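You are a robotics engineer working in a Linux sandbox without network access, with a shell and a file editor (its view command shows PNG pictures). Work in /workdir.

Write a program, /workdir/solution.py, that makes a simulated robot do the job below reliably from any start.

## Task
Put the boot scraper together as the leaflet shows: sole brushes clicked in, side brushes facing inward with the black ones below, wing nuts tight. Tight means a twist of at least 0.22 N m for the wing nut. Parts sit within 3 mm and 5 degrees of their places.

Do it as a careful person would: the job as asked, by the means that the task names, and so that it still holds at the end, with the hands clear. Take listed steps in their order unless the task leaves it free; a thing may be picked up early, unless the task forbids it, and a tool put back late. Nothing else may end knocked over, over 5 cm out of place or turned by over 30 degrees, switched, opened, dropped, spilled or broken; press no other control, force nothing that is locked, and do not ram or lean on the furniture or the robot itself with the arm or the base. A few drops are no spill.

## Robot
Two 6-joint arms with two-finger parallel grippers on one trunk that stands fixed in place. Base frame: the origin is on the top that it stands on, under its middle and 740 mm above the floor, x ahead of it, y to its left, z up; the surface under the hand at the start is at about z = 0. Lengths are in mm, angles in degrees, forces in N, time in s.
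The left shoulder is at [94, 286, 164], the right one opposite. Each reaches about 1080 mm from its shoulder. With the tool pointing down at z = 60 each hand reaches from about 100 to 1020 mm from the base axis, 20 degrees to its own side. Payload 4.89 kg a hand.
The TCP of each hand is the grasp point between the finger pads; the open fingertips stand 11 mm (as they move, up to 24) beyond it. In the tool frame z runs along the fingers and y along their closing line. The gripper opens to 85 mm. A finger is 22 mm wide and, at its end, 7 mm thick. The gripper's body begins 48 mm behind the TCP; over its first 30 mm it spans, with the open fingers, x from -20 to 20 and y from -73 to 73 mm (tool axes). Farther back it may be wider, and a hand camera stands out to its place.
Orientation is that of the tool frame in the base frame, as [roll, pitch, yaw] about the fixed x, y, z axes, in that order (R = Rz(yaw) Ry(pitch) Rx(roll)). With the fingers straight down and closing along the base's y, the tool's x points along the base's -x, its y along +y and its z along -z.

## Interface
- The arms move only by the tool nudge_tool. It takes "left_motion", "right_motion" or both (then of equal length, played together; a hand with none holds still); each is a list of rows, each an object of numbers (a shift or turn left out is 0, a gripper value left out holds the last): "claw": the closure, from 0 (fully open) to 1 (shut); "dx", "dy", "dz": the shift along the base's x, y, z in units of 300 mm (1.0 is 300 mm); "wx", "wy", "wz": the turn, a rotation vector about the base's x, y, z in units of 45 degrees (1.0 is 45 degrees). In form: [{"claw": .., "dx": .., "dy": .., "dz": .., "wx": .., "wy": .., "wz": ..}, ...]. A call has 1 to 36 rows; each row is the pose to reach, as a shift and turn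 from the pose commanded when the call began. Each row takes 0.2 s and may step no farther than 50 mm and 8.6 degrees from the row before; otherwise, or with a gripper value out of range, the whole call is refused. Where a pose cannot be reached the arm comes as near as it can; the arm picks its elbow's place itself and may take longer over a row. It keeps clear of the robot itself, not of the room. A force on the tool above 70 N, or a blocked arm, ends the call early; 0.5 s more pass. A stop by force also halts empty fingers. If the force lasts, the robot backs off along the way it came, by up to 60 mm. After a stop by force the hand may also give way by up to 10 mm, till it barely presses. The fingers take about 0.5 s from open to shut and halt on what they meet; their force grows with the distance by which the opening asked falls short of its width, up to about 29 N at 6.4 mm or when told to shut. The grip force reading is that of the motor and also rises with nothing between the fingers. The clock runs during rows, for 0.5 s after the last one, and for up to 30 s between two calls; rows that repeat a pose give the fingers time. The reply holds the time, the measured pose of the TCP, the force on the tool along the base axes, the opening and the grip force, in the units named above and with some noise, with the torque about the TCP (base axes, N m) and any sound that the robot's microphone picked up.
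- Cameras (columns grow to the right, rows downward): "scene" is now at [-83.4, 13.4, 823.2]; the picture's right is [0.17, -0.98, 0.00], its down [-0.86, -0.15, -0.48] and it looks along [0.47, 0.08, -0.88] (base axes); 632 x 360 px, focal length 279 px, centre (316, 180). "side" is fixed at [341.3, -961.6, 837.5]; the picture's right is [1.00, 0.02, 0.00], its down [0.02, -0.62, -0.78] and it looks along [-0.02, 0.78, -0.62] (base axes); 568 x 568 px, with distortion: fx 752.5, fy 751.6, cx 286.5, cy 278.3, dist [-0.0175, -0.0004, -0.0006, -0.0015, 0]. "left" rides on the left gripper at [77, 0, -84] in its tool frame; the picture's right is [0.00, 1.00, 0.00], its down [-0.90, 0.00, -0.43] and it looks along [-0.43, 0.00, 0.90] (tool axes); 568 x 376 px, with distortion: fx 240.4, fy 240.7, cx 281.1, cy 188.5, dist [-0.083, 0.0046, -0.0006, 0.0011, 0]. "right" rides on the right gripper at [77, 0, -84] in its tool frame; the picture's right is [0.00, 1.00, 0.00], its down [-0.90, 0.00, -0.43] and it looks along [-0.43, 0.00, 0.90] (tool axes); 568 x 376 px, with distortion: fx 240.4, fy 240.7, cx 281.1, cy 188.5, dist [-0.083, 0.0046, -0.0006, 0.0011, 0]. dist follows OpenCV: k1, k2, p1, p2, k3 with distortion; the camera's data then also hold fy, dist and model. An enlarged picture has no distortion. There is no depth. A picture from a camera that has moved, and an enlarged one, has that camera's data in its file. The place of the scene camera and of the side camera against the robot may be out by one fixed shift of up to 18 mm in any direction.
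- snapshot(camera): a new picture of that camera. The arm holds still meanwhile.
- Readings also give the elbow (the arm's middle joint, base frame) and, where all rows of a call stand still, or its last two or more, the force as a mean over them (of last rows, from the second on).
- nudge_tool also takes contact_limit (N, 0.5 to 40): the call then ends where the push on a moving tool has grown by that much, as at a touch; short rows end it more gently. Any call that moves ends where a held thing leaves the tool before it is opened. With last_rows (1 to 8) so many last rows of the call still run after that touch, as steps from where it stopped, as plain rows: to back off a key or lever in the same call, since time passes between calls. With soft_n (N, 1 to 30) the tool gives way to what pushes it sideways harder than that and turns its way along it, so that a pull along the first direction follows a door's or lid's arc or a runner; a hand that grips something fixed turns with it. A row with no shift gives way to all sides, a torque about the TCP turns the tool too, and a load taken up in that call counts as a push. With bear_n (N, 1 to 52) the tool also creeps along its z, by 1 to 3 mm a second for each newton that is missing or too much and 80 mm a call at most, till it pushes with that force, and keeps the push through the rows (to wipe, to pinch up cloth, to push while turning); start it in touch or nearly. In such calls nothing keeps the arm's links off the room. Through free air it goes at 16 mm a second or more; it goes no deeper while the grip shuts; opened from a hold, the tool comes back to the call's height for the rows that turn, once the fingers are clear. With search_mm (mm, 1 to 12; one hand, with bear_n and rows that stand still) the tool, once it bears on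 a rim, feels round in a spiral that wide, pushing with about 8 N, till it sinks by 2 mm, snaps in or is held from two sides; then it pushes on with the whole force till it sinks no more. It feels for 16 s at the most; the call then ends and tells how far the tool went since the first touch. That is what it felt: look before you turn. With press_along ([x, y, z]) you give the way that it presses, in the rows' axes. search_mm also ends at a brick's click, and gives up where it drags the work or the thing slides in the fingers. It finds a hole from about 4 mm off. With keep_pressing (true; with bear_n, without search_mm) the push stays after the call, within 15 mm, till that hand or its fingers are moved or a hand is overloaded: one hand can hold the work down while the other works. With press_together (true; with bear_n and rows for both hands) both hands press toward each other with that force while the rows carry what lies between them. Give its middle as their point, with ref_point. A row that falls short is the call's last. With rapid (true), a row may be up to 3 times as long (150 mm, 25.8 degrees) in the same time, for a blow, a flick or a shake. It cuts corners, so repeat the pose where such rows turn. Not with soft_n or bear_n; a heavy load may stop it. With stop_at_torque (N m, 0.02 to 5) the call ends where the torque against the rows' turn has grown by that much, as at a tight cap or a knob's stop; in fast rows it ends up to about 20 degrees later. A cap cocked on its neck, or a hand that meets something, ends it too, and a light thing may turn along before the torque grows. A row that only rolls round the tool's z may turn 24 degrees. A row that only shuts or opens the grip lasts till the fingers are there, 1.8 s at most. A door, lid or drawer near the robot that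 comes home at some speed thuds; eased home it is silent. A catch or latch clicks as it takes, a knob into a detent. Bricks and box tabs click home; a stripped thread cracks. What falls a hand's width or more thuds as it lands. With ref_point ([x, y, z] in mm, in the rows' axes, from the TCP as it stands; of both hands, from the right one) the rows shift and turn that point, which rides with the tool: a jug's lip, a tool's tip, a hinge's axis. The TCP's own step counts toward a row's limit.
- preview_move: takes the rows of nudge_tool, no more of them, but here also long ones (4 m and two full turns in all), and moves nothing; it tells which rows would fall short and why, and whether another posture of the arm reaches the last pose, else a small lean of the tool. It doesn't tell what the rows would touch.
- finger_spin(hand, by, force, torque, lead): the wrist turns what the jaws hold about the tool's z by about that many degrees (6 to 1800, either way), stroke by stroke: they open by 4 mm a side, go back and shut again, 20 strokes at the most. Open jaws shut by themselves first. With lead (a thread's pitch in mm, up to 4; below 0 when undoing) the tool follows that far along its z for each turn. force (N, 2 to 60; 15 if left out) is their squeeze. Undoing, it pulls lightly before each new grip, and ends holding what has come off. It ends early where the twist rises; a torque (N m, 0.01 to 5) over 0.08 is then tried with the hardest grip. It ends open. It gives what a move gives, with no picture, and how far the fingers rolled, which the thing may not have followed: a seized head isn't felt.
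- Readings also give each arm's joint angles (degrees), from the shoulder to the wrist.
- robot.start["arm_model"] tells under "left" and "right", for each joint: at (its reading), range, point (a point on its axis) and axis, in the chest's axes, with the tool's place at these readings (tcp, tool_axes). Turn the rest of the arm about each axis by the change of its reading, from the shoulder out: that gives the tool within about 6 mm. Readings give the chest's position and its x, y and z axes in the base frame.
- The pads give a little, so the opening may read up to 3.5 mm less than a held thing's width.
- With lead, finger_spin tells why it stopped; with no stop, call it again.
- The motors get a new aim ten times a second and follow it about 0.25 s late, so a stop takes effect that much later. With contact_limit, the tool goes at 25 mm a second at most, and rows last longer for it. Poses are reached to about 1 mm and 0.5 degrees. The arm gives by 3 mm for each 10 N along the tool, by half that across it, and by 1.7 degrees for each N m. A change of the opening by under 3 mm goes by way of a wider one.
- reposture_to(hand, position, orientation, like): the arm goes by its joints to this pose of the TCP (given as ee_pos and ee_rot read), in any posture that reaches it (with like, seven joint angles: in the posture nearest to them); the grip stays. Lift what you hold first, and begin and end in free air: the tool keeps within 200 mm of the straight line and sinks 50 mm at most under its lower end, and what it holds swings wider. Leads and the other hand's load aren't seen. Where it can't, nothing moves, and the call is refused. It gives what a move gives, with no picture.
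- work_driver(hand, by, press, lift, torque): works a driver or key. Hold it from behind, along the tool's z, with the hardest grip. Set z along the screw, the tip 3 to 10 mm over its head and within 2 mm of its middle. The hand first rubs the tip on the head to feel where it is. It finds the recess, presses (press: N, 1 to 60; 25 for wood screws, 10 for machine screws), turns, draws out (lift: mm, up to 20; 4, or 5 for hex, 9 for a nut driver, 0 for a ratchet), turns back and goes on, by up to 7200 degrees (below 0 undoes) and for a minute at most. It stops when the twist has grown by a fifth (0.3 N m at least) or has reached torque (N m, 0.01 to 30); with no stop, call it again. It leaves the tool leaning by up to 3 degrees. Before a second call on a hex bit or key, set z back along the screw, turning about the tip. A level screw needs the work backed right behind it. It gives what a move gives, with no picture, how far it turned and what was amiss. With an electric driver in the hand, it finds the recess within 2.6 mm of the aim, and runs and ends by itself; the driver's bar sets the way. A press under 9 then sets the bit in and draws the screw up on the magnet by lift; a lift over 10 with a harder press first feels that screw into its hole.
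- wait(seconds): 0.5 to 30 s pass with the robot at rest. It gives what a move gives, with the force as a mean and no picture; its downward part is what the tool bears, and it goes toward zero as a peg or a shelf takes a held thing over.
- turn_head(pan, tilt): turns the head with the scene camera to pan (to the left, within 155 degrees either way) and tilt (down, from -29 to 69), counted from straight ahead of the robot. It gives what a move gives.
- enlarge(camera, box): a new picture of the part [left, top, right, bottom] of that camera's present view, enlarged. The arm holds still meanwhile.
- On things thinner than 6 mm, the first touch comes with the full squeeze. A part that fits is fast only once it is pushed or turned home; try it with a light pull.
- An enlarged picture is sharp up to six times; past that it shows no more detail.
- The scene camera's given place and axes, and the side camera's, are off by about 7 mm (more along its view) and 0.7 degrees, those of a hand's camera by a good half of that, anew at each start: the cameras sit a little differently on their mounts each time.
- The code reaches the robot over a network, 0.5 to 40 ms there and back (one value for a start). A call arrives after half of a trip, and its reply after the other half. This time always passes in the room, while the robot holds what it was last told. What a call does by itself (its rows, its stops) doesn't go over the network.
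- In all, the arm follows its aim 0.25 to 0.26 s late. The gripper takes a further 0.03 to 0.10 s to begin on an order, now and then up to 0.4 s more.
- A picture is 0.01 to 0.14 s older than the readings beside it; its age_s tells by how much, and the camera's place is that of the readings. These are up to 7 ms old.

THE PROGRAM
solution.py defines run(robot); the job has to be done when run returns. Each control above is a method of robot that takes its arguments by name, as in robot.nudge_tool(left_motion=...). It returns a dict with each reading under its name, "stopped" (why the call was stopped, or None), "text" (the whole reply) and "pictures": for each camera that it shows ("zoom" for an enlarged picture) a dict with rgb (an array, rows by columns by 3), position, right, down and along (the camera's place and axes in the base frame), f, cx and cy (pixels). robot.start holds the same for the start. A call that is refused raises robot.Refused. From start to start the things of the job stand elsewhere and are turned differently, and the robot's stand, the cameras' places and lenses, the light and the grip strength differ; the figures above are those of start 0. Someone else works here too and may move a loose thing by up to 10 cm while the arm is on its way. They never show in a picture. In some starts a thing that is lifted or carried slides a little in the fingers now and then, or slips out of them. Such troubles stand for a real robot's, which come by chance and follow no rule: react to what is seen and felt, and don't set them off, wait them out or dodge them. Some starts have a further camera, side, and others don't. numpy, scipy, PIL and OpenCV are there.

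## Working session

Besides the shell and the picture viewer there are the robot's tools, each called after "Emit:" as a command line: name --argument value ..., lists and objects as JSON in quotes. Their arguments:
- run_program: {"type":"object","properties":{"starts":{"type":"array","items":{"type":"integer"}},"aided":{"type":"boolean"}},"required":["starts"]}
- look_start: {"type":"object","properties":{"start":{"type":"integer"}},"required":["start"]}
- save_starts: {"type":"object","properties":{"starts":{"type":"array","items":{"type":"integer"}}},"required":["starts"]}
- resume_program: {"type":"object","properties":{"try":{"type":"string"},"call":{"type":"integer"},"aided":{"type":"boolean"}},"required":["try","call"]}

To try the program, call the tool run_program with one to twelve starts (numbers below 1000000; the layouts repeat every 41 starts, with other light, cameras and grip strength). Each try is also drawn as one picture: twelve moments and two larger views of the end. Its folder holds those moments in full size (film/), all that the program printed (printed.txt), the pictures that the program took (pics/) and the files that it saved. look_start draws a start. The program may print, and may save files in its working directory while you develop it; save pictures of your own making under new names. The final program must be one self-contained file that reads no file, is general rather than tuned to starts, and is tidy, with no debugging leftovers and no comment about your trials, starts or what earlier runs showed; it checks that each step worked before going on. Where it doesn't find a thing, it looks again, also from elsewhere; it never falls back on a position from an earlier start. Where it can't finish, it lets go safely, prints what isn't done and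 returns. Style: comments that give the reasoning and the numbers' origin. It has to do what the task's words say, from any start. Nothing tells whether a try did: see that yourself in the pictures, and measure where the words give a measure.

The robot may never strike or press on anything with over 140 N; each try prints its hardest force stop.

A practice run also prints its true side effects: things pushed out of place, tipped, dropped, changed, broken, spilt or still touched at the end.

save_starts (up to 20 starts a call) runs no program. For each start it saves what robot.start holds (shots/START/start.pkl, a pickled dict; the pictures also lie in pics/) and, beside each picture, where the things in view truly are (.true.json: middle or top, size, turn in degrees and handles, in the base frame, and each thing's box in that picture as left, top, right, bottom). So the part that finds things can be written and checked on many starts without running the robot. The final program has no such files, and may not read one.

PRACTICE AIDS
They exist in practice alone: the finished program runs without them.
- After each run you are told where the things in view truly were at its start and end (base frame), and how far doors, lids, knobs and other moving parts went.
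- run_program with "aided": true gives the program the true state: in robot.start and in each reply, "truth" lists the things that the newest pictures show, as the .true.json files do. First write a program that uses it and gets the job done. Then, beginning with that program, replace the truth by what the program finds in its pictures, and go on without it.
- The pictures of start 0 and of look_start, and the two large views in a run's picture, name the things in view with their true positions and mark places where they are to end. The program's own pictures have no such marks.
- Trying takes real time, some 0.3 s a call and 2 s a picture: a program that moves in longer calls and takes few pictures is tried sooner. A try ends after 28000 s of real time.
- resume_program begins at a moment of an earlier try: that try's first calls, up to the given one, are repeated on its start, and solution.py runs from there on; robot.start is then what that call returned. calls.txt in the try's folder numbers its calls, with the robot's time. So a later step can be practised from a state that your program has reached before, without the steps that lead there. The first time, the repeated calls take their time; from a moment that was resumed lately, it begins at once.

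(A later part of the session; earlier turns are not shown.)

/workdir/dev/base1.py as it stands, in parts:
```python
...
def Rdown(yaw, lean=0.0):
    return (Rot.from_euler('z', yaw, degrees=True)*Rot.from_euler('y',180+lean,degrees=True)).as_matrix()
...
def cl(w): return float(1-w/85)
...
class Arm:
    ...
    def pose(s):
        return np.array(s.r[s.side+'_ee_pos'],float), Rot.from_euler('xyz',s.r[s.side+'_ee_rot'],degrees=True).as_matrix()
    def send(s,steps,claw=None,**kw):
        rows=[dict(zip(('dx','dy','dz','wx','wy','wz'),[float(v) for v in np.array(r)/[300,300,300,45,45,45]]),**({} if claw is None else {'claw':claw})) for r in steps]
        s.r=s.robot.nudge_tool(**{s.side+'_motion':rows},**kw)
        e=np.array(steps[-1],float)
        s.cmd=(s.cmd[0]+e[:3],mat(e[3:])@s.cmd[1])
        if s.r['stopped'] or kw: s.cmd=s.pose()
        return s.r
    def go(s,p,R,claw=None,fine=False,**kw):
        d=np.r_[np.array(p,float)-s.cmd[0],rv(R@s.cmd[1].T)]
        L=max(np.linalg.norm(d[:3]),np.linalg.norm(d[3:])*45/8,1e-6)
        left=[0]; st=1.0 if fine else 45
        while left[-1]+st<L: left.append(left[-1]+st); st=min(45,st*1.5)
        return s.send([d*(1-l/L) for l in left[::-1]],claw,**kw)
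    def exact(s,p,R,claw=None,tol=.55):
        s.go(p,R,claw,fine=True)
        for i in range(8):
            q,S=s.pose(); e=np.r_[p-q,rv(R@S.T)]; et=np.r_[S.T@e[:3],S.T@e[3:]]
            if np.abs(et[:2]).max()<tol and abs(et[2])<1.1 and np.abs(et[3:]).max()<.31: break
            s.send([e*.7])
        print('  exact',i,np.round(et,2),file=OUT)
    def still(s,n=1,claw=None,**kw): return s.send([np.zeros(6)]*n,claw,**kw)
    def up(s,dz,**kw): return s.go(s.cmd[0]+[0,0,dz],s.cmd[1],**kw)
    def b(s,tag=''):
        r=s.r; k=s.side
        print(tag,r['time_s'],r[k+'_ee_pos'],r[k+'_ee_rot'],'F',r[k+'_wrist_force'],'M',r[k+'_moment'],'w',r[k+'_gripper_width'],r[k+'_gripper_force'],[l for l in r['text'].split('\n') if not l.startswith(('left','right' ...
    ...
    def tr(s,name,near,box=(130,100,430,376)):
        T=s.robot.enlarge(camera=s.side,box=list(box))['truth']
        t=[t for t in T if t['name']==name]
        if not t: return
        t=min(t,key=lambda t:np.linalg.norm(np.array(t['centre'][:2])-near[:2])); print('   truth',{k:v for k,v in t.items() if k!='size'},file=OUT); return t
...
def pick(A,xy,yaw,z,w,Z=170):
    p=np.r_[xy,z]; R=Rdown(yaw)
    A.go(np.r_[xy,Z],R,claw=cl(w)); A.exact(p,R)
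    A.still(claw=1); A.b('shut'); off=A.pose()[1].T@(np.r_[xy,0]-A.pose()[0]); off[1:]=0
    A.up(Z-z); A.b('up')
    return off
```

```bash
cd /workdir; cut -c1-260 runs/009_start0/log.txt | sed 's/, /,/g'
```

```text
  exact 0 [ 0.29  0.06 -0.1   0.1  -0.1  -0.  ]
shut 8.3 [236.2,-225.1,27.9] [180.0,-0.1,-169.0] F [0.3,0.7,-0.3] M [-0.03,0.05,0.0] w 35.8 29.5 []
up 9.6 [236.8,-226.0,168.9] [180.0,-0.1,-169.1] F [-0.4,-0.6,0.4] M [0.0,0.0,0.0] w 35.8 29.0 []
  exact 1 [-0.47 -0.19  0.6   0.   -0.1  -0.06]
over 16.5 [283.2,93.5,51.6] [180.0,-0.1,179.9] F [-0.2,-0.1,-1.4] M [0.07,-0.03,0.02] w 35.8 28.4 []
bear 2 17.8 [283.4,93.4,48.6] [180.0,-0.1,179.9] F [0.0,-0.6,-1.3] M [0.02,0.03,0.02] w 35.8 28.8 []
bear 4 19.1 [283.3,93.5,42.7] [180.0,-0.1,179.9] F [0.8,-0.5,-0.3] M [-0.01,0.01,-0.01] w 35.8 28.7 []
bear 8 20.4 [283.6,92.9,40.8] [180.0,-0.1,179.9] F [-0.5,-2.2,7.4] M [-0.07,0.02,-0.02] w 35.8 28.9 ['heard: snap']
   truth {'name': 'sole brush','centre': [283.0,93.0,31.0],'yaw': -90.0,'tilt': 0,'foot_top_z': [13.0,49.0]}
still 21.4 [283.6,92.9,40.8] [180.0,-0.1,179.9] F [0.1,-2.8,7.6] M [-0.08,0.03,-0.01] w 35.8 28.5 []
pull 22.1 [283.6,92.9,40.8] [180.0,-0.1,179.9] F [-1.5,-2.1,5.4] M [-0.04,0.04,-0.02] w 35.8 28.3 []
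pull 22.8 [283.6,92.9,40.8] [180.0,-0.1,179.9] F [0.3,-0.5,2.0] M [0.01,0.06,-0.01] w 35.8 28.4 []
pull 23.6 [283.6,92.9,40.8] [180.0,-0.1,179.9] F [0.2,-0.5,0.0] M [-0.01,-0.02,-0.01] w 35.8 29.4 []
pull 24.3 [283.6,92.9,40.8] [180.0,-0.1,180.0] F [-2.9,0.6,-1.3] M [0.02,0.0,-0.07] w 35.8 28.7 []
pull 25.0 [283.6,92.9,40.9] [180.0,-0.1,179.9] F [-2.9,0.6,-4.5] M [0.05,-0.03,-0.05] w 35.8 28.3 []
back 25.7 [283.6,92.9,40.8] [180.0,-0.1,180.0] F [-5.1,-2.3,5.8] M [-0.02,-0.03,-0.03] w 35.8 28.5 []
open 27.1 [283.6,92.9,40.8] [180.0,-0.1,179.9] F [0.0,0.4,0.2] M [0.03,0.01,0.0] w 41.8 0.1 []
   truth {'name': 'sole brush','centre': [283.0,93.0,31.0],'yaw': -90.0,'tilt': 0,'foot_top_z': [13.0,49.0]}
  exact 4 [-0.09  0.21  0.1  -0.1  -0.2  -0.3 ]
shut 37.7 [418.2,241.9,42.4] [-179.9,-0.2,-94.3] F [0.0,0.2,-0.7] M [0.07,-0.05,-0.01] w 12.3 29.1 []
up 38.8 [419.3,239.6,169.0] [180.0,-0.3,-94.3] F [0.4,0.0,-1.1] M [-0.03,0.01,-0.03] w 12.3 28.4 []
  exact 3 [-0.34 -0.06  0.3  -0.1  -0.2   0.04]
over 45.6 [181.5,123.8,76.3] [-179.9,-0.2,-90.0] F [-0.8,-0.6,-1.8] M [-0.02,0.02,0.01] w 12.3 29.2 []
   truth {'name': 'scraper bar','centre': [182.0,124.0,55.0],'yaw': -90.0,'tilt': 0,'foot_top_z': [34.0,76.0]}
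bear 1 46.9 [181.6,123.8,74.9] [-179.9,-0.2,-90.0] F [0.4,0.7,-1.8] M [-0.03,-0.04,-0.01] w 12.3 28.8 []
bear 2 48.3 [181.4,123.6,72.1] [-179.9,-0.2,-90.0] F [0.3,0.8,-1.7] M [0.04,-0.03,0.02] w 12.3 28.7 []
bear 2 50.4 [181.7,123.7,66.8] [-179.9,-0.2,-90.0] F [-0.5,-0.3,-2.1] M [0.04,-0.01,-0.02] w 12.3 28.9 []
bear 3 52.5 [181.9,123.6,57.8] [-179.9,-0.2,-90.0] F [0.5,0.4,-1.5] M [0.02,0.02,0.02] w 12.3 28.8 []
bear 5 54.6 [182.1,123.8,55.4] [-179.9,-0.2,-90.0] F [0.1,-0.9,2.9] M [0.02,-0.01,0.0] w 12.3 28.7 []
bear 10 56.0 [182.1,123.9,55.4] [-179.9,-0.2,-90.0] F [-0.6,-1.9,7.8] M [-0.04,0.04,-0.02] w 12.3 29.2 []
   truth {'name': 'scraper bar','centre': [182.0,124.0,34.0],'yaw': -90.0,'tilt': 0,'foot_top_z': [13.0,55.0]}
open 57.8 [182.1,123.8,55.4] [-179.9,-0.2,-90.0] F [-0.6,0.8,-0.9] M [0.0,0.01,0.01] w 25.3 0.2 []
   truth {'name': 'scraper bar','centre': [182.0,124.0,34.0],'yaw': -90.0,'tilt': 0,'foot_top_z': [13.0,55.0]}
  exact 3 [-0.2  0.5 -0.5  0.1 -0.2 -0. ]
shut 67.7 [419.9,-71.6,38.7] [-180.0,-0.2,180.0] F [-0.4,-0.3,1.1] M [0.02,0.01,0.0] w 16.9 28.7 []
up 68.8 [417.4,-71.1,173.1] [179.9,-0.1,180.0] F [-0.9,-0.6,0.2] M [-0.01,0.04,-0.01] w 16.9 28.9 []
  exact 4 [ 0.24  0.37 -0.2   0.1  -0.   -0.  ]
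over 75.1 [327.5,28.9,142.6] [179.9,0.0,180.0] F [0.5,0.0,0.0] M [0.0,0.02,-0.03] w 16.9 28.9 []
   truth {'name': 'spacer sleeve','centre': [327.0,29.0,119.0],'yaw': 25.0,'tilt': 4,'foot_top_z': [104.0,133.0]}
bear 2 76.4 [327.7,28.8,139.7] [179.9,0.0,180.0] F [0.0,-0.3,-0.4] M [0.01,0.0,0.02] w 16.9 28.4 []
bear 3 78.5 [327.7,28.9,130.7] [179.9,0.0,180.0] F [0.1,-0.3,-0.4] M [0.01,0.01,-0.04] w 16.9 29.1 []
bear 4 82.1 [328.1,29.3,112.1] [179.9,0.1,180.0] F [2.8,0.4,2.1] M [0.0,0.01,0.05] w 16.9 28.3 []
bear 4 85.6 [328.1,28.7,104.7] [179.8,0.1,180.0] F [3.5,0.4,0.4] M [0.01,-0.03,0.03] w 16.9 28.6 []
bear 4 87.7 [328.2,28.6,100.7] [179.8,0.1,180.0] F [4.3,0.8,0.5] M [0.02,-0.02,0.03] w 16.9 28.5 []
   truth {'name': 'spacer sleeve','centre': [327.0,29.0,76.0],'yaw': 24.0,'tilt': 3,'foot_top_z': [62.0,91.0]}
open 89.1 [328.2,28.6,100.5] [179.9,0.0,180.0] F [0.4,0.1,0.2] M [0.02,-0.01,0.04] w 26.1 0.1 []
   truth {'name': 'spacer sleeve','centre': [327.0,29.0,27.0],'yaw': 18.0,'tilt': 0,'foot_top_z': [13.0,41.0]}
  exact 1 [-0.2 -0.1  0.6 -0.3  0.2 -0. ]
shut 96.2 [455.6,175.3,39.8] [-179.7,0.1,-180.0] F [0.0,0.5,0.3] M [-0.04,-0.01,0.0] w 16.6 28.8 []
up 97.3 [455.2,175.0,167.2] [-179.9,-0.1,-180.0] F [0.7,-0.1,-0.4] M [-0.03,-0.01,-0.02] w 16.6 28.8 []
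  exact 2 [ 0.44  0.14 -0.4  -0.1  -0.1   0.  ]
over 102.7 [227.6,29.2,142.4] [-179.9,-0.1,-180.0] F [0.0,-0.2,-0.6] M [-0.05,-0.02,0.03] w 16.6 28.8 []
   truth {'name': 'spacer sleeve','centre': [228.0,29.0,117.0],'yaw': 67.0,'tilt': 1,'foot_top_z': [103.0,131.0]}
bear 2 104.1 [227.4,29.2,140.0] [-179.9,-0.1,-180.0] F [-0.3,0.1,-0.3] M [0.05,0.02,-0.01] w 16.6 28.8 []
bear 3 106.2 [227.3,29.2,131.7] [-179.9,0.0,-180.0] F [0.0,-0.9,-0.4] M [-0.02,0.0,-0.02] w 16.6 28.9 []
bear 4 109.7 [227.1,29.1,110.2] [-179.9,0.0,-180.0] F [0.5,-0.5,0.7] M [0.01,0.02,0.03] w 16.6 29.0 []
bear 4 113.2 [226.7,28.9,89.1] [-179.9,-0.1,-180.0] F [-0.1,-1.1,-0.4] M [-0.03,-0.02,-0.01] w 16.6 28.7 []
bear 4 115.4 [227.1,29.1,78.1] [-179.9,0.0,-180.0] F [-0.2,-0.4,0.7] M [0.0,-0.01,0.03] w 16.6 28.8 []
   truth {'name': 'spacer sleeve','centre': [227.0,29.0,52.0],'yaw': 67.0,'tilt': 1,'foot_top_z': [38.0,66.0]}
open 116.3 [227.1,29.1,78.0] [-179.9,0.0,-180.0] F [-0.2,-0.3,0.2] M [0.01,0.01,0.04] w 25.9 0.0 []
   truth {'name': 'spacer sleeve','centre': [227.0,29.0,27.0],'yaw': 67.0,'tilt': 0,'foot_top_z': [13.0,41.0]}
  exact 0 [ 0.1 -0.3 -0.6 -0.1  0.3 -0. ]
shut 123.3 [297.1,-139.7,24.9] [-179.9,0.4,-179.0] F [-0.3,0.2,0.6] M [0.0,0.04,-0.03] w 52.7 28.2 []
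up 124.7 [301.5,-139.5,172.1] [-179.9,0.3,-179.0] F [0.2,0.2,-1.7] M [0.0,-0.05,0.01] w 52.7 28.3 []
  exact 1 [-0.28  0.31 -0.6  -0.    0.2   0.  ]
over 129.0 [277.5,42.5,128.4] [-180.0,0.2,-180.0] F [-0.7,0.0,-0.3] M [0.05,0.0,-0.02] w 52.7 29.4 []
   truth {'name': 'stiff side brush','centre': [278.0,42.0,116.0],'yaw': 90.0,'tilt': 1,'foot_top_z': [103.0,130.0]}
bear 2 130.4 [277.6,42.3,126.3] [-180.0,0.2,-180.0] F [-0.3,0.0,-0.9] M [0.01,0.03,-0.04] w 52.7 29.2 []
bear 3 132.5 [277.7,42.9,117.6] [179.9,0.2,180.0] F [-0.5,0.1,-0.4] M [0.0,0.0,0.02] w 52.7 28.9 []
bear 4 136.0 [277.6,43.0,95.8] [179.9,0.2,180.0] F [0.1,-0.4,-0.9] M [0.03,0.01,0.01] w 52.7 29.0 []
bear 4 139.5 [277.7,43.1,74.1] [179.9,0.2,180.0] F [-0.1,-0.5,-1.0] M [0.01,-0.01,-0.04] w 52.7 28.7 []
bear 4 141.7 [277.9,43.4,66.2] [-180.0,0.3,180.0] F [0.2,1.2,2.8] M [-0.02,-0.09,0.0] w 52.7 28.7 []
   truth {'name': 'stiff side brush','centre': [278.0,43.0,54.0],'yaw': 90.0,'tilt': 1,'foot_top_z': [41.0,67.0]}
open 142.6 [277.9,42.4,64.6] [180.0,-0.2,179.9] F [0.3,-0.5,1.7] M [0.02,0.08,0.02] w 64.3 0.0 ['heard: pop']
   truth {'name': 'stiff side brush','centre': [278.0,43.0,54.0],'yaw': 90.0,'tilt': 2,'foot_top_z': [40.0,68.0]}
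  exact 1 [ 0.01 -0.2  -0.4   0.   -0.1  -0.1 ]
shut 149.8 [255.0,-58.8,25.2] [180.0,-0.1,-176.1] F [0.9,-0.5,0.5] M [-0.03,-0.01,0.02] w 53.1 28.8 []
up 151.1 [254.8,-57.9,169.6] [180.0,-0.1,-176.1] F [1.1,0.4,-0.8] M [-0.01,0.01,-0.02] w 53.1 28.8 []
  exact 1 [ 0.33  0.09  0.6  -0.1  -0.2   0.2 ]
over 159.6 [277.2,42.9,129.6] [-179.9,-0.2,0.2] F [-0.4,-0.7,-1.3] M [0.0,-0.02,0.02] w 53.1 28.5 []
   truth {'name': 'soft side brush','centre': [278.0,43.0,117.0],'yaw': 91.0,'tilt': 0,'foot_top_z': [104.0,130.0]}
bear 2 160.9 [277.2,42.9,126.2] [-179.9,-0.2,0.2] F [0.5,-0.1,-0.9] M [0.02,-0.02,0.01] w 53.1 28.1 []
bear 3 163.1 [277.5,43.1,118.2] [-179.9,-0.2,0.2] F [-0.5,-0.6,-0.7] M [0.0,0.0,-0.05] w 53.1 28.8 []
bear 4 166.6 [277.6,42.8,96.6] [-179.9,-0.2,0.2] F [-0.4,0.2,-0.7] M [-0.02,-0.03,-0.01] w 53.1 28.4 []
bear 4 170.1 [277.8,42.6,92.3] [-180.0,-0.1,0.2] F [0.6,-0.5,2.9] M [-0.06,0.05,0.01] w 53.1 29.0 []
bear 4 172.2 [277.9,42.6,92.3] [-180.0,-0.1,0.2] F [-0.2,-0.3,4.0] M [-0.04,0.06,0.0] w 53.1 28.5 []
   truth {'name': 'soft side brush','centre': [278.0,43.0,80.0],'yaw': 91.0,'tilt': 0,'foot_top_z': [67.0,93.0]}
open 173.2 [278.0,42.7,91.3] [-180.0,-0.1,0.2] F [0.4,-0.2,-0.2] M [0.0,0.0,-0.01] w 64.4 0.1 []
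   truth {'name': 'soft side brush','centre': [278.0,43.0,80.0],'yaw': 90.0,'tilt': 1,'foot_top_z': [67.0,93.0]}
```

```bash
cd /workdir; cat dev/base1.py > solution.py; cat >> solution.py <<'E'
def run(robot):
    A=Arm(robot,'right')
    A.go([330,50,200],Rdown(100))
    def put(xy,yaw,sy,to):
        off=pick(A,xy,yaw,2+24.3,34)
        A.tr('wing nut',np.array(xy))
        R=Rdown(to); P=C+B@[95,sy,0]-R@off
        A.go(P+[0,0,170],R); A.exact(P+[0,0,100.5+26.3+3],R); A.b('over'); A.tr('wing nut',P,(220,200,345,330))
        for n,f in ((6,2),(6,3),(4,4)):
            A.still(n,bear_n=f); A.b('bear %d'%f)
        A.tr('wing nut',P,(220,200,345,330))
        return P
    P=put([442,101],128,65,120)
    for k in range(16):
        A.send([[0,0,0,0,0,-22.5*i] for i in range(1,9)],bear_n=3,stop_at_torque=.3); A.b('turn')
        stopped=A.r['stopped']
        if k in (0,1,4) or stopped: A.tr('wing nut',P,(220,200,345,330))
        if stopped: break
        A.still(claw=cl(50))
        A.send([[0,0,0,0,0,22.5*i] for i in range(1,9)]); A.b('back')
        p=A.pose()[0]; A.exact(np.r_[P[:2],p[2]],Rdown(120))
        A.still(claw=1); A.b('shut')
    A.still(3); A.b('still')
    A.still(claw=cl(50)); A.up(60); A.tr('wing nut',P)
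    A.go([400,-100,200],Rdown(0))
    P=put([547,-215],-31,-35,90)
    A.r=robot.finger_spin(hand='right',by=720,force=15,torque=.3,lead=1.25); A.b('spin'); A.tr('wing nut',P,(220,200,345,330))
    A.r=robot.finger_spin(hand='right',by=1800,force=15,torque=.3,lead=1.25); A.b('spin'); A.tr('wing nut',P,(220,200,345,330))
    A.cmd=A.pose(); A.up(60)
E
```

```text
(no output)
```

Emit:
resume_program --try "009_start0" --call 123 --aided true

```text
start 0: the program ran to its end; ended at 420 s after 111 calls; force stops 0; side effects: none; picture: runs/010_start0/film.png
truly, at the start (base frame, mm): scraper base middle [263.0, 124.0, 50.0], turned -90.0 degrees; scraper bar middle [418.0, 242.0, 21.0], turned -94.0 degrees; stiff side brush middle [271.0, 364.0, 13.0], turned -34.0 degrees; soft side brush middle [521.0, 453.0, 13.0], turned 170.0 degrees; stiff side brush middle [297.0, -140.0, 13.0], turned 91.0 degrees; soft side brush middle [255.0, -59.0, 13.0], turned -86.0 degrees; spacer sleeve middle [456.0, 175.0, 14.0], turned 67.0 degrees; spacer sleeve middle [394.0, 345.0, 14.0], turned 56.0 degrees; spacer sleeve middle [420.0, -71.0, 14.0], turned 32.0 degrees; spacer sleeve middle [368.0, -279.0, 14.0], turned -115.0 degrees; sole brush middle [307.0, 525.0, 18.0], turned -136.0 degrees; sole brush middle [236.0, -225.0, 18.0], turned -79.0 degrees; wing nut middle [425.0, 405.0, 10.0], turned 134.0 degrees; wing nut middle [441.0, 511.0, 10.0], turned 24.0 degrees; wing nut middle [442.0, 101.0, 10.0], turned 128.0 degrees; wing nut middle [547.0, -215.0, 10.0], turned 149.0 degrees
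truly, at the end (base frame, mm): scraper base middle [263.0, 124.0, 50.0], turned -90.0 degrees; scraper bar middle [182.0, 123.0, 34.0], turned -90.0 degrees; stiff side brush middle [271.0, 364.0, 13.0], turned -34.0 degrees; soft side brush middle [521.0, 453.0, 13.0], turned 170.0 degrees; stiff side brush middle [276.0, 42.0, 54.0], turned 89.0 degrees; soft side brush middle [276.0, 42.0, 80.0], turned 89.0 degrees; spacer sleeve middle [226.0, 29.0, 27.0], turned 67.0 degrees; spacer sleeve middle [394.0, 345.0, 14.0], turned 56.0 degrees; spacer sleeve middle [326.0, 28.0, 27.0], turned 31.0 degrees; spacer sleeve middle [368.0, -279.0, 14.0], turned -115.0 degrees; sole brush middle [307.0, 525.0, 18.0], turned -136.0 degrees; sole brush middle [283.0, 92.0, 31.0], turned -90.0 degrees; wing nut middle [425.0, 405.0, 10.0], turned 134.0 degrees; wing nut middle [441.0, 511.0, 10.0], turned 24.0 degrees; wing nut middle [327.0, 28.0, 103.0], turned -93.0 degrees; wing nut middle [227.0, 29.0, 109.0], turned 58.0 degrees
```

```bash
cd /workdir; ls runs; cut -c1-400 runs/010*/log.txt | sed 's/, /,/g'
```

```text
002_start0
003_start0
004_start0
004_start2
004_start6
005_start0
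006_start0
007_start0
008_start0
009_start0
010_start0
  exact 2 [-0.45  0.41 -0.3  -0.1  -0.1   0.  ]
shut 184.6 [442.5,100.8,26.0] [179.6,0.2,-52.0] F [-0.5,-0.3,0.3] M [0.02,0.0,-0.01] w 16.5 28.8 []
up 186.0 [441.4,99.7,166.5] [179.6,0.1,-52.0] F [0.0,-0.6,1.1] M [-0.04,0.03,-0.02] w 16.5 29.0 []
   truth {'name': 'wing nut','centre': [441.0,100.0,151.0],'yaw': 128.0,'tilt': 0,'foot_top_z': [141.0,161.0]}
  exact 1 [-0.35  0.51  0.4   0.1   0.1   0.  ]
over 190.1 [328.3,28.9,130.2] [179.9,0.1,-60.0] F [0.3,0.1,-0.7] M [-0.03,-0.02,0.02] w 16.5 29.1 []
   truth {'name': 'wing nut','centre': [328.0,30.0,115.0],'yaw': 120.0,'tilt': 0,'foot_top_z': [104.0,125.0]}
bear 2 191.9 [327.9,28.7,125.8] [179.9,0.1,-60.0] F [-1.1,-1.3,-0.7] M [-0.02,0.04,-0.01] w 16.5 29.4 []
bear 3 193.6 [327.9,28.7,125.8] [179.9,0.1,-60.0] F [-1.4,-0.4,2.7] M [0.0,0.02,-0.02] w 16.5 28.5 []
bear 4 194.9 [327.9,28.7,125.8] [179.9,0.1,-60.0] F [-1.2,-1.0,2.1] M [-0.03,0.05,-0.01] w 16.5 28.8 []
   truth {'name': 'wing nut','centre': [328.0,29.0,110.0],'yaw': 119.0,'tilt': 0,'foot_top_z': [100.0,120.0]}
turn 197.3 [327.5,29.7,125.1] [-179.7,-0.3,120.0] F [-3.9,2.2,0.8] M [0.09,0.05,0.01] w 16.5 28.6 []
   truth {'name': 'wing nut','centre': [328.0,29.0,109.0],'yaw': -60.0,'tilt': 0,'foot_top_z': [99.0,120.0]}
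back 200.8 [328.0,28.3,124.6] [180.0,-0.2,-59.8] F [-1.1,0.7,0.2] M [0.04,-0.01,0.0] w 50.1 0.1 []
  exact 2 [-0.1   0.08 -0.2  -0.2   0.2  -0.  ]
shut 204.1 [327.6,28.8,124.5] [-179.9,0.2,-60.0] F [-0.4,-0.8,0.3] M [-0.01,0.04,0.01] w 16.7 28.7 []
turn 206.5 [327.5,29.1,123.8] [-179.9,-0.1,119.7] F [0.3,-1.3,2.4] M [-0.02,0.04,0.04] w 16.7 28.6 []
   truth {'name': 'wing nut','centre': [328.0,29.0,109.0],'yaw': 120.0,'tilt': 0,'foot_top_z': [99.0,119.0]}
back 209.5 [328.1,28.9,122.9] [179.8,0.0,-59.8] F [-0.7,0.6,-0.2] M [0.04,0.01,-0.03] w 50.0 0.0 []
  exact 0 [-0.25  0.34  0.    0.2   0.   -0.1 ]
shut 211.4 [327.9,28.8,123.1] [179.8,0.0,-59.6] F [-1.0,-0.8,0.8] M [-0.03,-0.02,-0.04] w 17.0 28.8 []
turn 213.7 [327.4,29.6,122.4] [-179.9,-0.3,120.4] F [-3.6,2.2,2.6] M [0.03,0.05,0.05] w 17.0 28.4 []
back 217.2 [329.3,29.1,121.5] [179.9,0.0,-59.5] F [0.5,-0.3,-0.6] M [-0.01,0.03,0.0] w 50.1 0.1 []
  exact 1 [-0.12  0.3  -0.5   0.1   0.   -0.1 ]
shut 220.0 [327.8,28.9,121.1] [179.9,0.0,-60.1] F [-1.7,-1.6,0.3] M [-0.03,-0.01,-0.01] w 16.6 28.5 []
turn 222.3 [327.4,29.6,120.3] [179.9,-0.2,120.0] F [-3.4,3.2,1.0] M [0.01,0.08,0.07] w 16.6 28.4 []
back 225.8 [329.2,29.2,121.0] [179.6,0.2,-59.7] F [-0.1,-0.7,0.5] M [0.02,0.01,0.01] w 50.1 0.1 []
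  exact 1 [-0.35  0.51 -0.   -0.1  -0.   -0.1 ]
shut 228.4 [328.1,28.8,121.1] [-180.0,0.0,-60.1] F [-1.0,-1.2,0.8] M [0.01,0.01,-0.02] w 17.0 29.0 []
turn 230.7 [327.6,29.7,120.1] [-179.9,-0.2,120.0] F [-3.3,2.5,1.9] M [0.01,0.07,0.02] w 17.0 29.0 []
   truth {'name': 'wing nut','centre': [328.0,29.0,107.0],'yaw': -58.0,'tilt': 0,'foot_top_z': [97.0,117.0]}
back 234.2 [328.9,28.9,119.7] [-179.9,0.2,-59.8] F [-0.3,-0.2,-1.2] M [0.03,-0.04,0.02] w 50.2 0.1 []
  exact 1 [-0.46  0.1  -0.1  -0.1   0.2  -0.  ]
shut 236.8 [328.0,28.6,119.8] [-179.9,0.2,-60.1] F [-0.4,0.4,-0.1] M [0.05,-0.03,-0.01] w 16.9 29.3 []
turn 239.2 [327.4,29.8,119.0] [179.9,-0.2,119.7] F [-5.1,5.0,2.3] M [0.05,0.13,0.02] w 16.9 28.7 []
back 242.6 [327.7,27.6,118.2] [179.8,0.3,-60.0] F [-0.4,0.1,-0.4] M [0.01,0.04,0.02] w 49.8 0.0 []
  exact 2 [ 0.23 -0.3   0.6  -0.3   0.1  -0.3 ]
shut 246.1 [327.6,29.2,119.0] [-179.7,0.1,-60.3] F [2.1,0.4,0.8] M [-0.03,-0.02,0.0] w 17.0 28.7 []
turn 248.5 [327.7,29.2,118.4] [179.9,0.2,119.7] F [0.6,1.2,-0.3] M [0.02,-0.02,0.01] w 17.0 28.8 []
back 251.7 [326.9,28.7,117.5] [180.0,0.2,-59.9] F [-0.6,0.3,0.7] M [0.01,-0.02,0.01] w 50.0 0.1 []
  exact 0 [-0.25  0.34  0.1  -0.    0.2  -0.2 ]
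shut 253.6 [327.9,28.8,117.8] [179.9,0.0,-59.6] F [0.4,-3.5,0.5] M [-0.01,0.04,0.02] w 16.8 28.4 []
turn 255.9 [327.8,29.2,117.2] [-179.7,-0.1,120.2] F [-0.3,0.9,-0.3] M [0.0,-0.03,0.06] w 16.8 28.8 []
back 259.0 [327.6,29.9,116.9] [180.0,0.0,-59.5] F [-0.4,0.3,0.3] M [0.01,0.02,0.0] w 49.8 0.0 []
  exact 0 [-0.1   0.08 -0.9  -0.1   0.    0.2 ]
shut 261.0 [327.8,28.7,117.4] [180.0,0.0,-59.9] F [0.0,-0.3,2.1] M [-0.01,0.04,-0.04] w 16.9 28.8 []
turn 263.9 [327.5,29.4,117.0] [180.0,0.0,120.0] F [-0.4,0.2,-0.3] M [0.0,-0.01,0.09] w 15.5 28.9 []
back 266.9 [328.9,28.9,116.6] [179.7,0.1,-60.0] F [0.0,0.4,0.1] M [-0.02,-0.01,0.0] w 50.2 0.2 []
  exact 2 [ 0.48  0.07  0.3  -0.2  -0.1   0.2 ]
shut 270.0 [327.6,28.7,117.4] [179.8,0.1,-59.8] F [-0.6,0.1,1.8] M [-0.04,-0.01,0.0] w 15.7 28.7 []
turn 273.3 [327.3,29.4,117.2] [-179.9,0.1,120.0] F [0.0,0.3,1.3] M [0.04,-0.01,0.1] w 15.7 29.1 []
back 276.3 [327.5,28.5,116.8] [179.8,0.2,-60.0] F [-0.2,0.9,-0.6] M [0.0,-0.02,0.0] w 49.8 0.1 []
  exact 0 [-0.16 -0.42 -0.    0.2   0.2  -0.1 ]
shut 278.1 [328.1,27.6,117.7] [179.8,-0.2,-60.1] F [1.6,-1.8,2.1] M [-0.03,-0.08,0.01] w 15.3 28.6 []
turn 281.5 [326.9,29.9,117.5] [179.7,-0.3,120.1] F [-0.5,5.6,1.9] M [0.0,0.06,0.1] w 15.3 29.2 []
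back 285.0 [328.8,26.8,115.1] [179.6,0.2,-60.0] F [-0.8,0.2,0.3] M [0.04,-0.01,0.01] w 49.8 0.2 []
  exact 2 [-0.4  -0.21 -0.2  -0.1   0.    0.3 ]
shut 288.7 [326.7,28.5,117.8] [179.9,0.0,-59.6] F [-2.2,-0.8,9.3] M [-0.04,0.05,0.03] w 15.9 29.2 []
turn 289.9 [326.8,28.3,117.5] [-180.0,0.0,-107.2] F [-0.7,-0.1,1.8] M [0.0,0.09,-0.06] w 16.6 28.8 ['stopped in row 4 (right hand): the torque grew by the amount asked; the commanded pose is now the measured one']
   truth {'name': 'wing nut','centre': [327.0,28.0,103.0],'yaw': -93.0,'tilt': 0,'foot_top_z': [93.0,113.0]}
still 291.1 [326.7,28.3,117.5] [-180.0,0.0,-107.2] F [-0.8,-1.3,0.5] M [-0.06,-0.06,-0.06] w 16.6 28.8 []
   truth {'name': 'wing nut','centre': [327.0,28.0,103.0],'yaw': -93.0,'tilt': 0,'foot_top_z': [93.0,113.0]}
  exact 2 [-0.43  0.26  0.1   0.1  -0.    0.1 ]
shut 302.4 [546.4,-215.0,26.3] [179.9,0.0,149.1] F [0.4,0.5,1.3] M [0.01,0.0,0.0] w 16.8 28.7 []
up 303.7 [543.9,-212.5,167.9] [179.9,0.0,149.1] F [-0.4,-0.3,-0.2] M [-0.01,0.01,0.0] w 16.8 28.2 []
   truth {'name': 'wing nut','centre': [544.0,-212.0,152.0],'yaw': 149.0,'tilt': 0,'foot_top_z': [142.0,162.0]}
  exact 0 [ 0.47 -0.49  0.2   0.    0.1   0.  ]
over 309.6 [227.0,29.3,130.0] [180.0,0.1,-90.0] F [-0.2,0.4,-0.2] M [0.02,-0.03,0.0] w 16.8 28.9 []
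   truth {'name': 'wing nut','centre': [227.0,29.0,114.0],'yaw': -99.0,'tilt': 0,'foot_top_z': [104.0,125.0]}
bear 2 311.3 [226.7,28.9,125.9] [-180.0,-0.1,-89.9] F [0.0,-4.4,0.3] M [-0.07,0.03,0.02] w 16.8 28.8 []
bear 3 313.1 [226.8,28.8,125.9] [-180.0,0.1,-89.9] F [0.2,-0.4,3.0] M [0.0,0.06,0.03] w 16.8 29.1 []
bear 4 314.4 [226.8,28.9,125.9] [180.0,-0.1,-89.9] F [0.2,-4.3,3.5] M [-0.06,0.07,0.01] w 16.2 28.7 []
   truth {'name': 'wing nut','centre': [227.0,29.0,110.0],'yaw': -102.0,'tilt': 0,'foot_top_z': [100.0,120.0]}
spin 353.3 [226.5,29.8,123.5] [-179.9,0.6,90.2] F [-0.3,0.1,0.6] M [0.02,-0.03,-0.01] w 25.9 0.1 ['fingers rolled: 720.0','strokes: 5']
   truth {'name': 'wing nut','centre': [227.0,29.0,109.0],'yaw': 68.0,'tilt': 0,'foot_top_z': [99.0,120.0]}
spin 419.5 [226.8,28.8,120.4] [-179.9,0.5,80.1] F [0.1,0.8,-0.5] M [-0.01,0.04,0.02] w 24.9 0.0 ['fingers rolled: 910.0','strokes: 8']
   truth {'name': 'wing nut','centre': [227.0,29.0,109.0],'yaw': 58.0,'tilt': 0,'foot_top_z': [99.0,120.0]}
```

```bash
cd /workdir; cat dev/base1.py > solution.py; cat >> solution.py <<'E'
def run(robot):
    A=Arm(robot,'right')
    A.go([330,50,200],Rdown(100))
    def put(xy,yaw,sy,to):
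        off=pick(A,xy,yaw,3+24.3,34)
        R=Rdown(to); P=C+B@[95,sy,0]-R@off
        A.go(P+[0,0,170],R); A.exact(P+[0,0,100.5+27.3+3],R); A.b('over'); A.tr('wing nut',P,(220,200,345,330))
        A.still(10,bear_n=2.5); A.b('bear')
        return P
    P=put([442,101],128,65,120)
    z0=A.pose()[0][2]
    for k in range(16):
        A.send([[0,0,-.625*i/8,0,0,-22.5*i] for i in range(1,9)],stop_at_torque=.1,**(dict(bear_n=3) if k==0 else dict(soft_n=2) if k%2 else {})); A.b('turn %d'%k)
        if A.r['stopped']: break
        if k in (0,1,2): A.tr('wing nut',P,(220,200,345,330))
        if k%2: P=A.pose()[0]
        A.still(claw=cl(50))
        A.send([[0,0,0,0,0,22.5*i] for i in range(1,9)])
        A.exact(np.r_[P[:2],z0-.625*(k+1)],Rdown(120))
        A.still(claw=1)
    A.still(3); A.b('still'); A.tr('wing nut',P,(220,200,345,330))
    for i in range(30):
        A.send([[0,0,0,0,0,-4]]*4); A.b('step')
        if i%4==3: A.tr('wing nut',P,(220,200,345,330))
        if abs(A.r['right_moment'][2])>.75 or 'heard' in A.r['text']: break
    A.tr('wing nut',P,(220,200,345,330)); A.tr('scraper base',P,(0,0,568,376))
    A.still(claw=cl(50)); A.b('open'); A.up(60); A.tr('wing nut',P)
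E
```

```text
(no output)
```

Emit:
resume_program --try "009_start0" --call 123 --aided true

```text
start 0: the program ran to its end; ended at 321 s after 118 calls; force stops 0; side effects: none; picture: runs/011_start0/film.png
truly, at the start (base frame, mm): scraper base middle [263.0, 124.0, 50.0], turned -90.0 degrees; scraper bar middle [418.0, 242.0, 21.0], turned -94.0 degrees; stiff side brush middle [271.0, 364.0, 13.0], turned -34.0 degrees; soft side brush middle [521.0, 453.0, 13.0], turned 170.0 degrees; stiff side brush middle [297.0, -140.0, 13.0], turned 91.0 degrees; soft side brush middle [255.0, -59.0, 13.0], turned -86.0 degrees; spacer sleeve middle [456.0, 175.0, 14.0], turned 67.0 degrees; spacer sleeve middle [394.0, 345.0, 14.0], turned 56.0 degrees; spacer sleeve middle [420.0, -71.0, 14.0], turned 32.0 degrees; spacer sleeve middle [368.0, -279.0, 14.0], turned -115.0 degrees; sole brush middle [307.0, 525.0, 18.0], turned -136.0 degrees; sole brush middle [236.0, -225.0, 18.0], turned -79.0 degrees; wing nut middle [425.0, 405.0, 10.0], turned 134.0 degrees; wing nut middle [441.0, 511.0, 10.0], turned 24.0 degrees; wing nut middle [442.0, 101.0, 10.0], turned 128.0 degrees; wing nut middle [547.0, -215.0, 10.0], turned 149.0 degrees
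truly, at the end (base frame, mm): scraper base middle [263.0, 124.0, 50.0], turned -90.0 degrees; scraper bar middle [182.0, 124.0, 34.0], turned -90.0 degrees; stiff side brush middle [271.0, 364.0, 13.0], turned -34.0 degrees; soft side brush middle [521.0, 453.0, 13.0], turned 170.0 degrees; stiff side brush middle [277.0, 43.0, 54.0], turned 89.0 degrees; soft side brush middle [277.0, 42.0, 80.0], turned 89.0 degrees; spacer sleeve middle [227.0, 30.0, 27.0], turned 67.0 degrees; spacer sleeve middle [394.0, 345.0, 14.0], turned 56.0 degrees; spacer sleeve middle [327.0, 29.0, 27.0], turned 31.0 degrees; spacer sleeve middle [368.0, -279.0, 14.0], turned -115.0 degrees; sole brush middle [307.0, 525.0, 18.0], turned -136.0 degrees; sole brush middle [283.0, 93.0, 31.0], turned -90.0 degrees; wing nut middle [425.0, 405.0, 10.0], turned 134.0 degrees; wing nut middle [441.0, 511.0, 10.0], turned 24.0 degrees; wing nut middle [327.0, 29.0, 103.0], turned -99.0 degrees; wing nut middle [547.0, -215.0, 10.0], turned 149.0 degrees
```

```bash
cd /workdir; grep -v exact runs/011*/log.txt | cut -c1-230 | sed 's/, /,/g'
```

```text
shut 184.6 [442.3,100.8,26.6] [179.6,0.1,-52.0] F [0.4,-0.1,-0.2] M [0.01,0.0,-0.03] w 16.9 28.9 []
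up 186.0 [441.3,99.6,166.8] [179.6,0.1,-52.0] F [0.4,-0.3,-0.7] M [-0.01,0.0,-0.02] w 16.9 28.7 []
over 190.7 [328.0,28.9,131.4] [-180.0,-0.2,-59.8] F [0.1,0.3,0.1] M [0.01,0.0,-0.03] w 16.9 28.9 []
   truth {'name': 'wing nut','centre': [328.0,29.0,115.0],'yaw': 121.0,'tilt': 1,'foot_top_z': [105.0,126.0]}
bear 193.2 [327.7,28.6,126.5] [-179.9,0.2,-59.8] F [0.2,-1.3,2.2] M [-0.06,0.04,0.02] w 16.9 28.5 []
turn 0 195.6 [327.2,29.8,125.8] [-179.8,0.0,120.3] F [-3.9,3.7,0.9] M [0.08,0.01,0.05] w 16.9 28.9 []
   truth {'name': 'wing nut','centre': [327.0,29.0,109.0],'yaw': -59.0,'tilt': 0,'foot_top_z': [99.0,120.0]}
turn 1 205.5 [327.4,29.2,124.8] [180.0,-0.1,119.5] F [0.0,4.3,0.4] M [0.05,0.0,0.04] w 16.7 28.8 []
   truth {'name': 'wing nut','centre': [327.0,29.0,109.0],'yaw': 121.0,'tilt': 0,'foot_top_z': [98.0,119.0]}
turn 2 214.6 [327.3,29.4,125.1] [179.8,0.3,120.0] F [2.8,-3.3,-0.1] M [-0.08,0.01,0.03] w 16.8 29.2 []
   truth {'name': 'wing nut','centre': [327.0,29.0,108.0],'yaw': -58.0,'tilt': 0,'foot_top_z': [98.0,118.0]}
turn 3 223.2 [327.2,29.2,123.1] [-179.9,-0.2,119.9] F [0.3,-0.2,0.3] M [0.01,-0.02,0.0] w 16.9 29.0 []
turn 4 230.9 [327.4,29.0,124.1] [179.6,0.1,120.1] F [3.9,1.5,-0.2] M [0.01,-0.02,0.03] w 17.0 28.8 []
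turn 5 239.8 [327.4,28.7,123.1] [179.9,0.2,119.7] F [-0.3,0.0,-0.3] M [0.0,-0.01,0.04] w 16.9 28.1 []
turn 6 247.0 [327.4,28.9,122.4] [-179.9,0.0,120.1] F [0.2,-0.2,-0.5] M [0.0,0.01,-0.01] w 16.9 28.6 []
turn 7 254.3 [327.1,29.3,121.3] [179.9,-0.2,119.7] F [0.7,4.2,-0.5] M [0.04,0.0,0.06] w 16.9 28.7 []
turn 8 261.8 [327.2,28.9,120.9] [179.8,0.3,120.2] F [3.4,1.8,-0.5] M [0.0,0.0,0.02] w 16.6 29.0 []
turn 9 270.2 [327.4,28.8,119.9] [179.9,0.3,120.0] F [-1.2,-0.6,0.3] M [0.0,0.02,-0.05] w 16.9 28.8 []
turn 10 279.6 [327.1,29.3,119.9] [-179.9,-0.1,151.4] F [-0.4,-0.5,-0.1] M [0.0,0.0,-0.04] w 15.7 28.6 ['stopped in row 8 (right hand): the torque grew by the amount asked; the commanded pose is now the measured one']
still 280.7 [327.1,29.3,119.9] [-179.9,0.0,151.4] F [0.9,-0.5,0.4] M [-0.05,-0.03,-0.03] w 15.7 28.8 []
   truth {'name': 'wing nut','centre': [327.0,29.0,103.0],'yaw': -6.0,'tilt': 0,'foot_top_z': [93.0,114.0]}
step 282.1 [327.1,29.3,119.8] [-179.9,0.0,147.6] F [0.1,0.9,1.0] M [0.02,0.04,0.05] w 15.7 28.5 []
step 284.2 [327.1,29.3,119.8] [-179.9,0.0,143.5] F [0.2,0.0,0.0] M [-0.01,0.01,0.09] w 15.7 28.6 []
step 285.5 [327.3,29.1,119.9] [-179.9,0.0,139.4] F [-0.2,-0.7,0.3] M [-0.01,0.0,0.11] w 15.7 28.5 []
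step 286.8 [327.3,29.1,119.9] [-179.9,0.0,135.6] F [0.3,1.0,-0.5] M [-0.03,0.05,0.05] w 15.7 28.8 []
   truth {'name': 'wing nut','centre': [327.0,29.0,103.0],'yaw': -21.0,'tilt': 0,'foot_top_z': [93.0,114.0]}
step 288.2 [327.3,29.1,119.9] [-179.9,0.0,131.5] F [1.1,0.0,-0.5] M [0.02,-0.06,0.1] w 15.7 28.8 []
step 289.5 [327.3,29.2,119.9] [-179.7,0.2,127.5] F [-0.1,-3.5,0.2] M [-0.07,0.05,0.06] w 16.3 28.9 []
step 290.8 [327.3,29.3,120.0] [-179.6,0.2,123.5] F [-0.6,-4.0,-0.5] M [-0.05,0.03,0.1] w 16.3 28.9 []
step 292.1 [327.3,29.2,120.0] [-179.7,0.0,119.6] F [1.2,-0.7,-0.1] M [-0.06,0.05,0.07] w 16.3 29.3 []
   truth {'name': 'wing nut','centre': [327.0,29.0,103.0],'yaw': -35.0,'tilt': 0,'foot_top_z': [93.0,114.0]}
step 294.2 [327.3,29.2,120.0] [-179.7,0.0,115.7] F [0.5,0.0,-0.1] M [0.01,0.03,0.11] w 16.3 28.7 []
step 295.6 [327.3,29.2,119.9] [-179.9,0.0,111.7] F [3.3,1.1,0.5] M [0.05,0.0,0.16] w 16.3 28.8 []
step 296.9 [327.2,29.2,119.9] [-180.0,0.0,107.7] F [4.2,1.2,-0.9] M [-0.03,-0.07,0.17] w 16.3 28.4 []
step 298.2 [327.2,29.1,119.9] [179.8,0.0,103.6] F [3.3,0.1,-0.3] M [0.03,0.03,0.2] w 16.3 28.5 []
   truth {'name': 'wing nut','centre': [327.0,29.0,103.0],'yaw': -50.0,'tilt': 0,'foot_top_z': [93.0,114.0]}
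step 299.6 [327.2,29.1,119.9] [179.9,0.0,99.7] F [3.7,0.9,-0.1] M [0.03,-0.19,0.23] w 16.3 29.2 []
step 300.9 [327.3,29.1,119.9] [179.9,0.0,95.8] F [0.0,0.0,0.1] M [-0.09,-0.1,0.22] w 16.3 28.7 []
step 302.2 [327.3,29.1,119.9] [179.9,0.1,91.9] F [0.6,-1.4,0.1] M [0.04,0.14,0.21] w 16.3 28.3 []
step 303.5 [327.3,29.1,119.9] [179.9,0.1,88.0] F [1.0,0.9,0.3] M [0.05,0.11,0.27] w 16.3 28.5 []
   truth {'name': 'wing nut','centre': [327.0,29.0,103.0],'yaw': -65.0,'tilt': 0,'foot_top_z': [93.0,113.0]}
step 304.9 [327.3,29.1,119.9] [179.9,0.1,84.0] F [1.5,0.3,0.2] M [0.09,0.13,0.26] w 16.3 28.6 []
step 306.2 [327.3,29.1,119.9] [179.9,0.1,79.9] F [-0.3,0.8,0.7] M [0.11,0.07,0.3] w 16.5 28.6 []
step 308.3 [327.3,29.0,119.9] [179.8,0.1,76.0] F [-0.6,0.2,-0.3] M [-0.14,-0.12,0.36] w 16.5 28.8 []
step 309.6 [327.4,29.1,119.9] [179.9,0.2,72.0] F [-2.9,-0.9,-0.2] M [0.06,0.11,0.45] w 16.5 28.8 []
   truth {'name': 'wing nut','centre': [327.0,29.0,103.0],'yaw': -79.0,'tilt': 0,'foot_top_z': [93.0,113.0]}
step 311.0 [327.4,29.1,119.9] [179.9,0.2,68.3] F [-0.2,0.6,0.2] M [-0.23,-0.13,0.55] w 16.5 28.6 []
step 312.3 [327.4,29.0,119.9] [179.9,0.2,64.2] F [-0.5,-0.4,0.0] M [0.09,0.08,0.43] w 16.7 29.0 []
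step 313.6 [327.3,29.0,119.8] [179.8,0.1,60.3] F [1.9,0.6,0.9] M [0.27,-0.02,0.61] w 16.7 28.9 []
step 314.9 [327.3,29.0,119.8] [179.7,0.1,56.5] F [-0.4,-1.8,-0.3] M [0.0,0.05,0.51] w 17.2 28.8 []
   truth {'name': 'wing nut','centre': [327.0,29.0,103.0],'yaw': -93.0,'tilt': 0,'foot_top_z': [93.0,113.0]}
step 316.3 [327.3,28.9,119.8] [-180.0,-0.1,52.7] F [0.8,3.1,-0.1] M [-0.27,-0.03,0.75] w 17.2 28.9 []
step 317.6 [327.5,28.7,119.7] [-179.5,0.0,50.0] F [-3.0,7.6,-1.7] M [0.01,-0.07,0.91] w 17.6 28.7 []
   truth {'name': 'wing nut','centre': [327.0,29.0,103.0],'yaw': -99.0,'tilt': 0,'foot_top_z': [93.0,113.0]}
   truth {'name': 'scraper base','centre': [263.0,124.0,50.0],'yaw': -90.0,'tilt': 0,'foot_top_z': [0.0,101.0]}
open 319.7 [327.2,28.8,118.3] [-179.5,-0.1,48.8] F [-0.5,1.0,-1.1] M [-0.02,0.02,-0.04] w 50.3 0.0 []
   truth {'name': 'wing nut','centre': [327.0,29.0,103.0],'yaw': -99.0,'tilt': 0,'foot_top_z': [93.0,113.0]}
```

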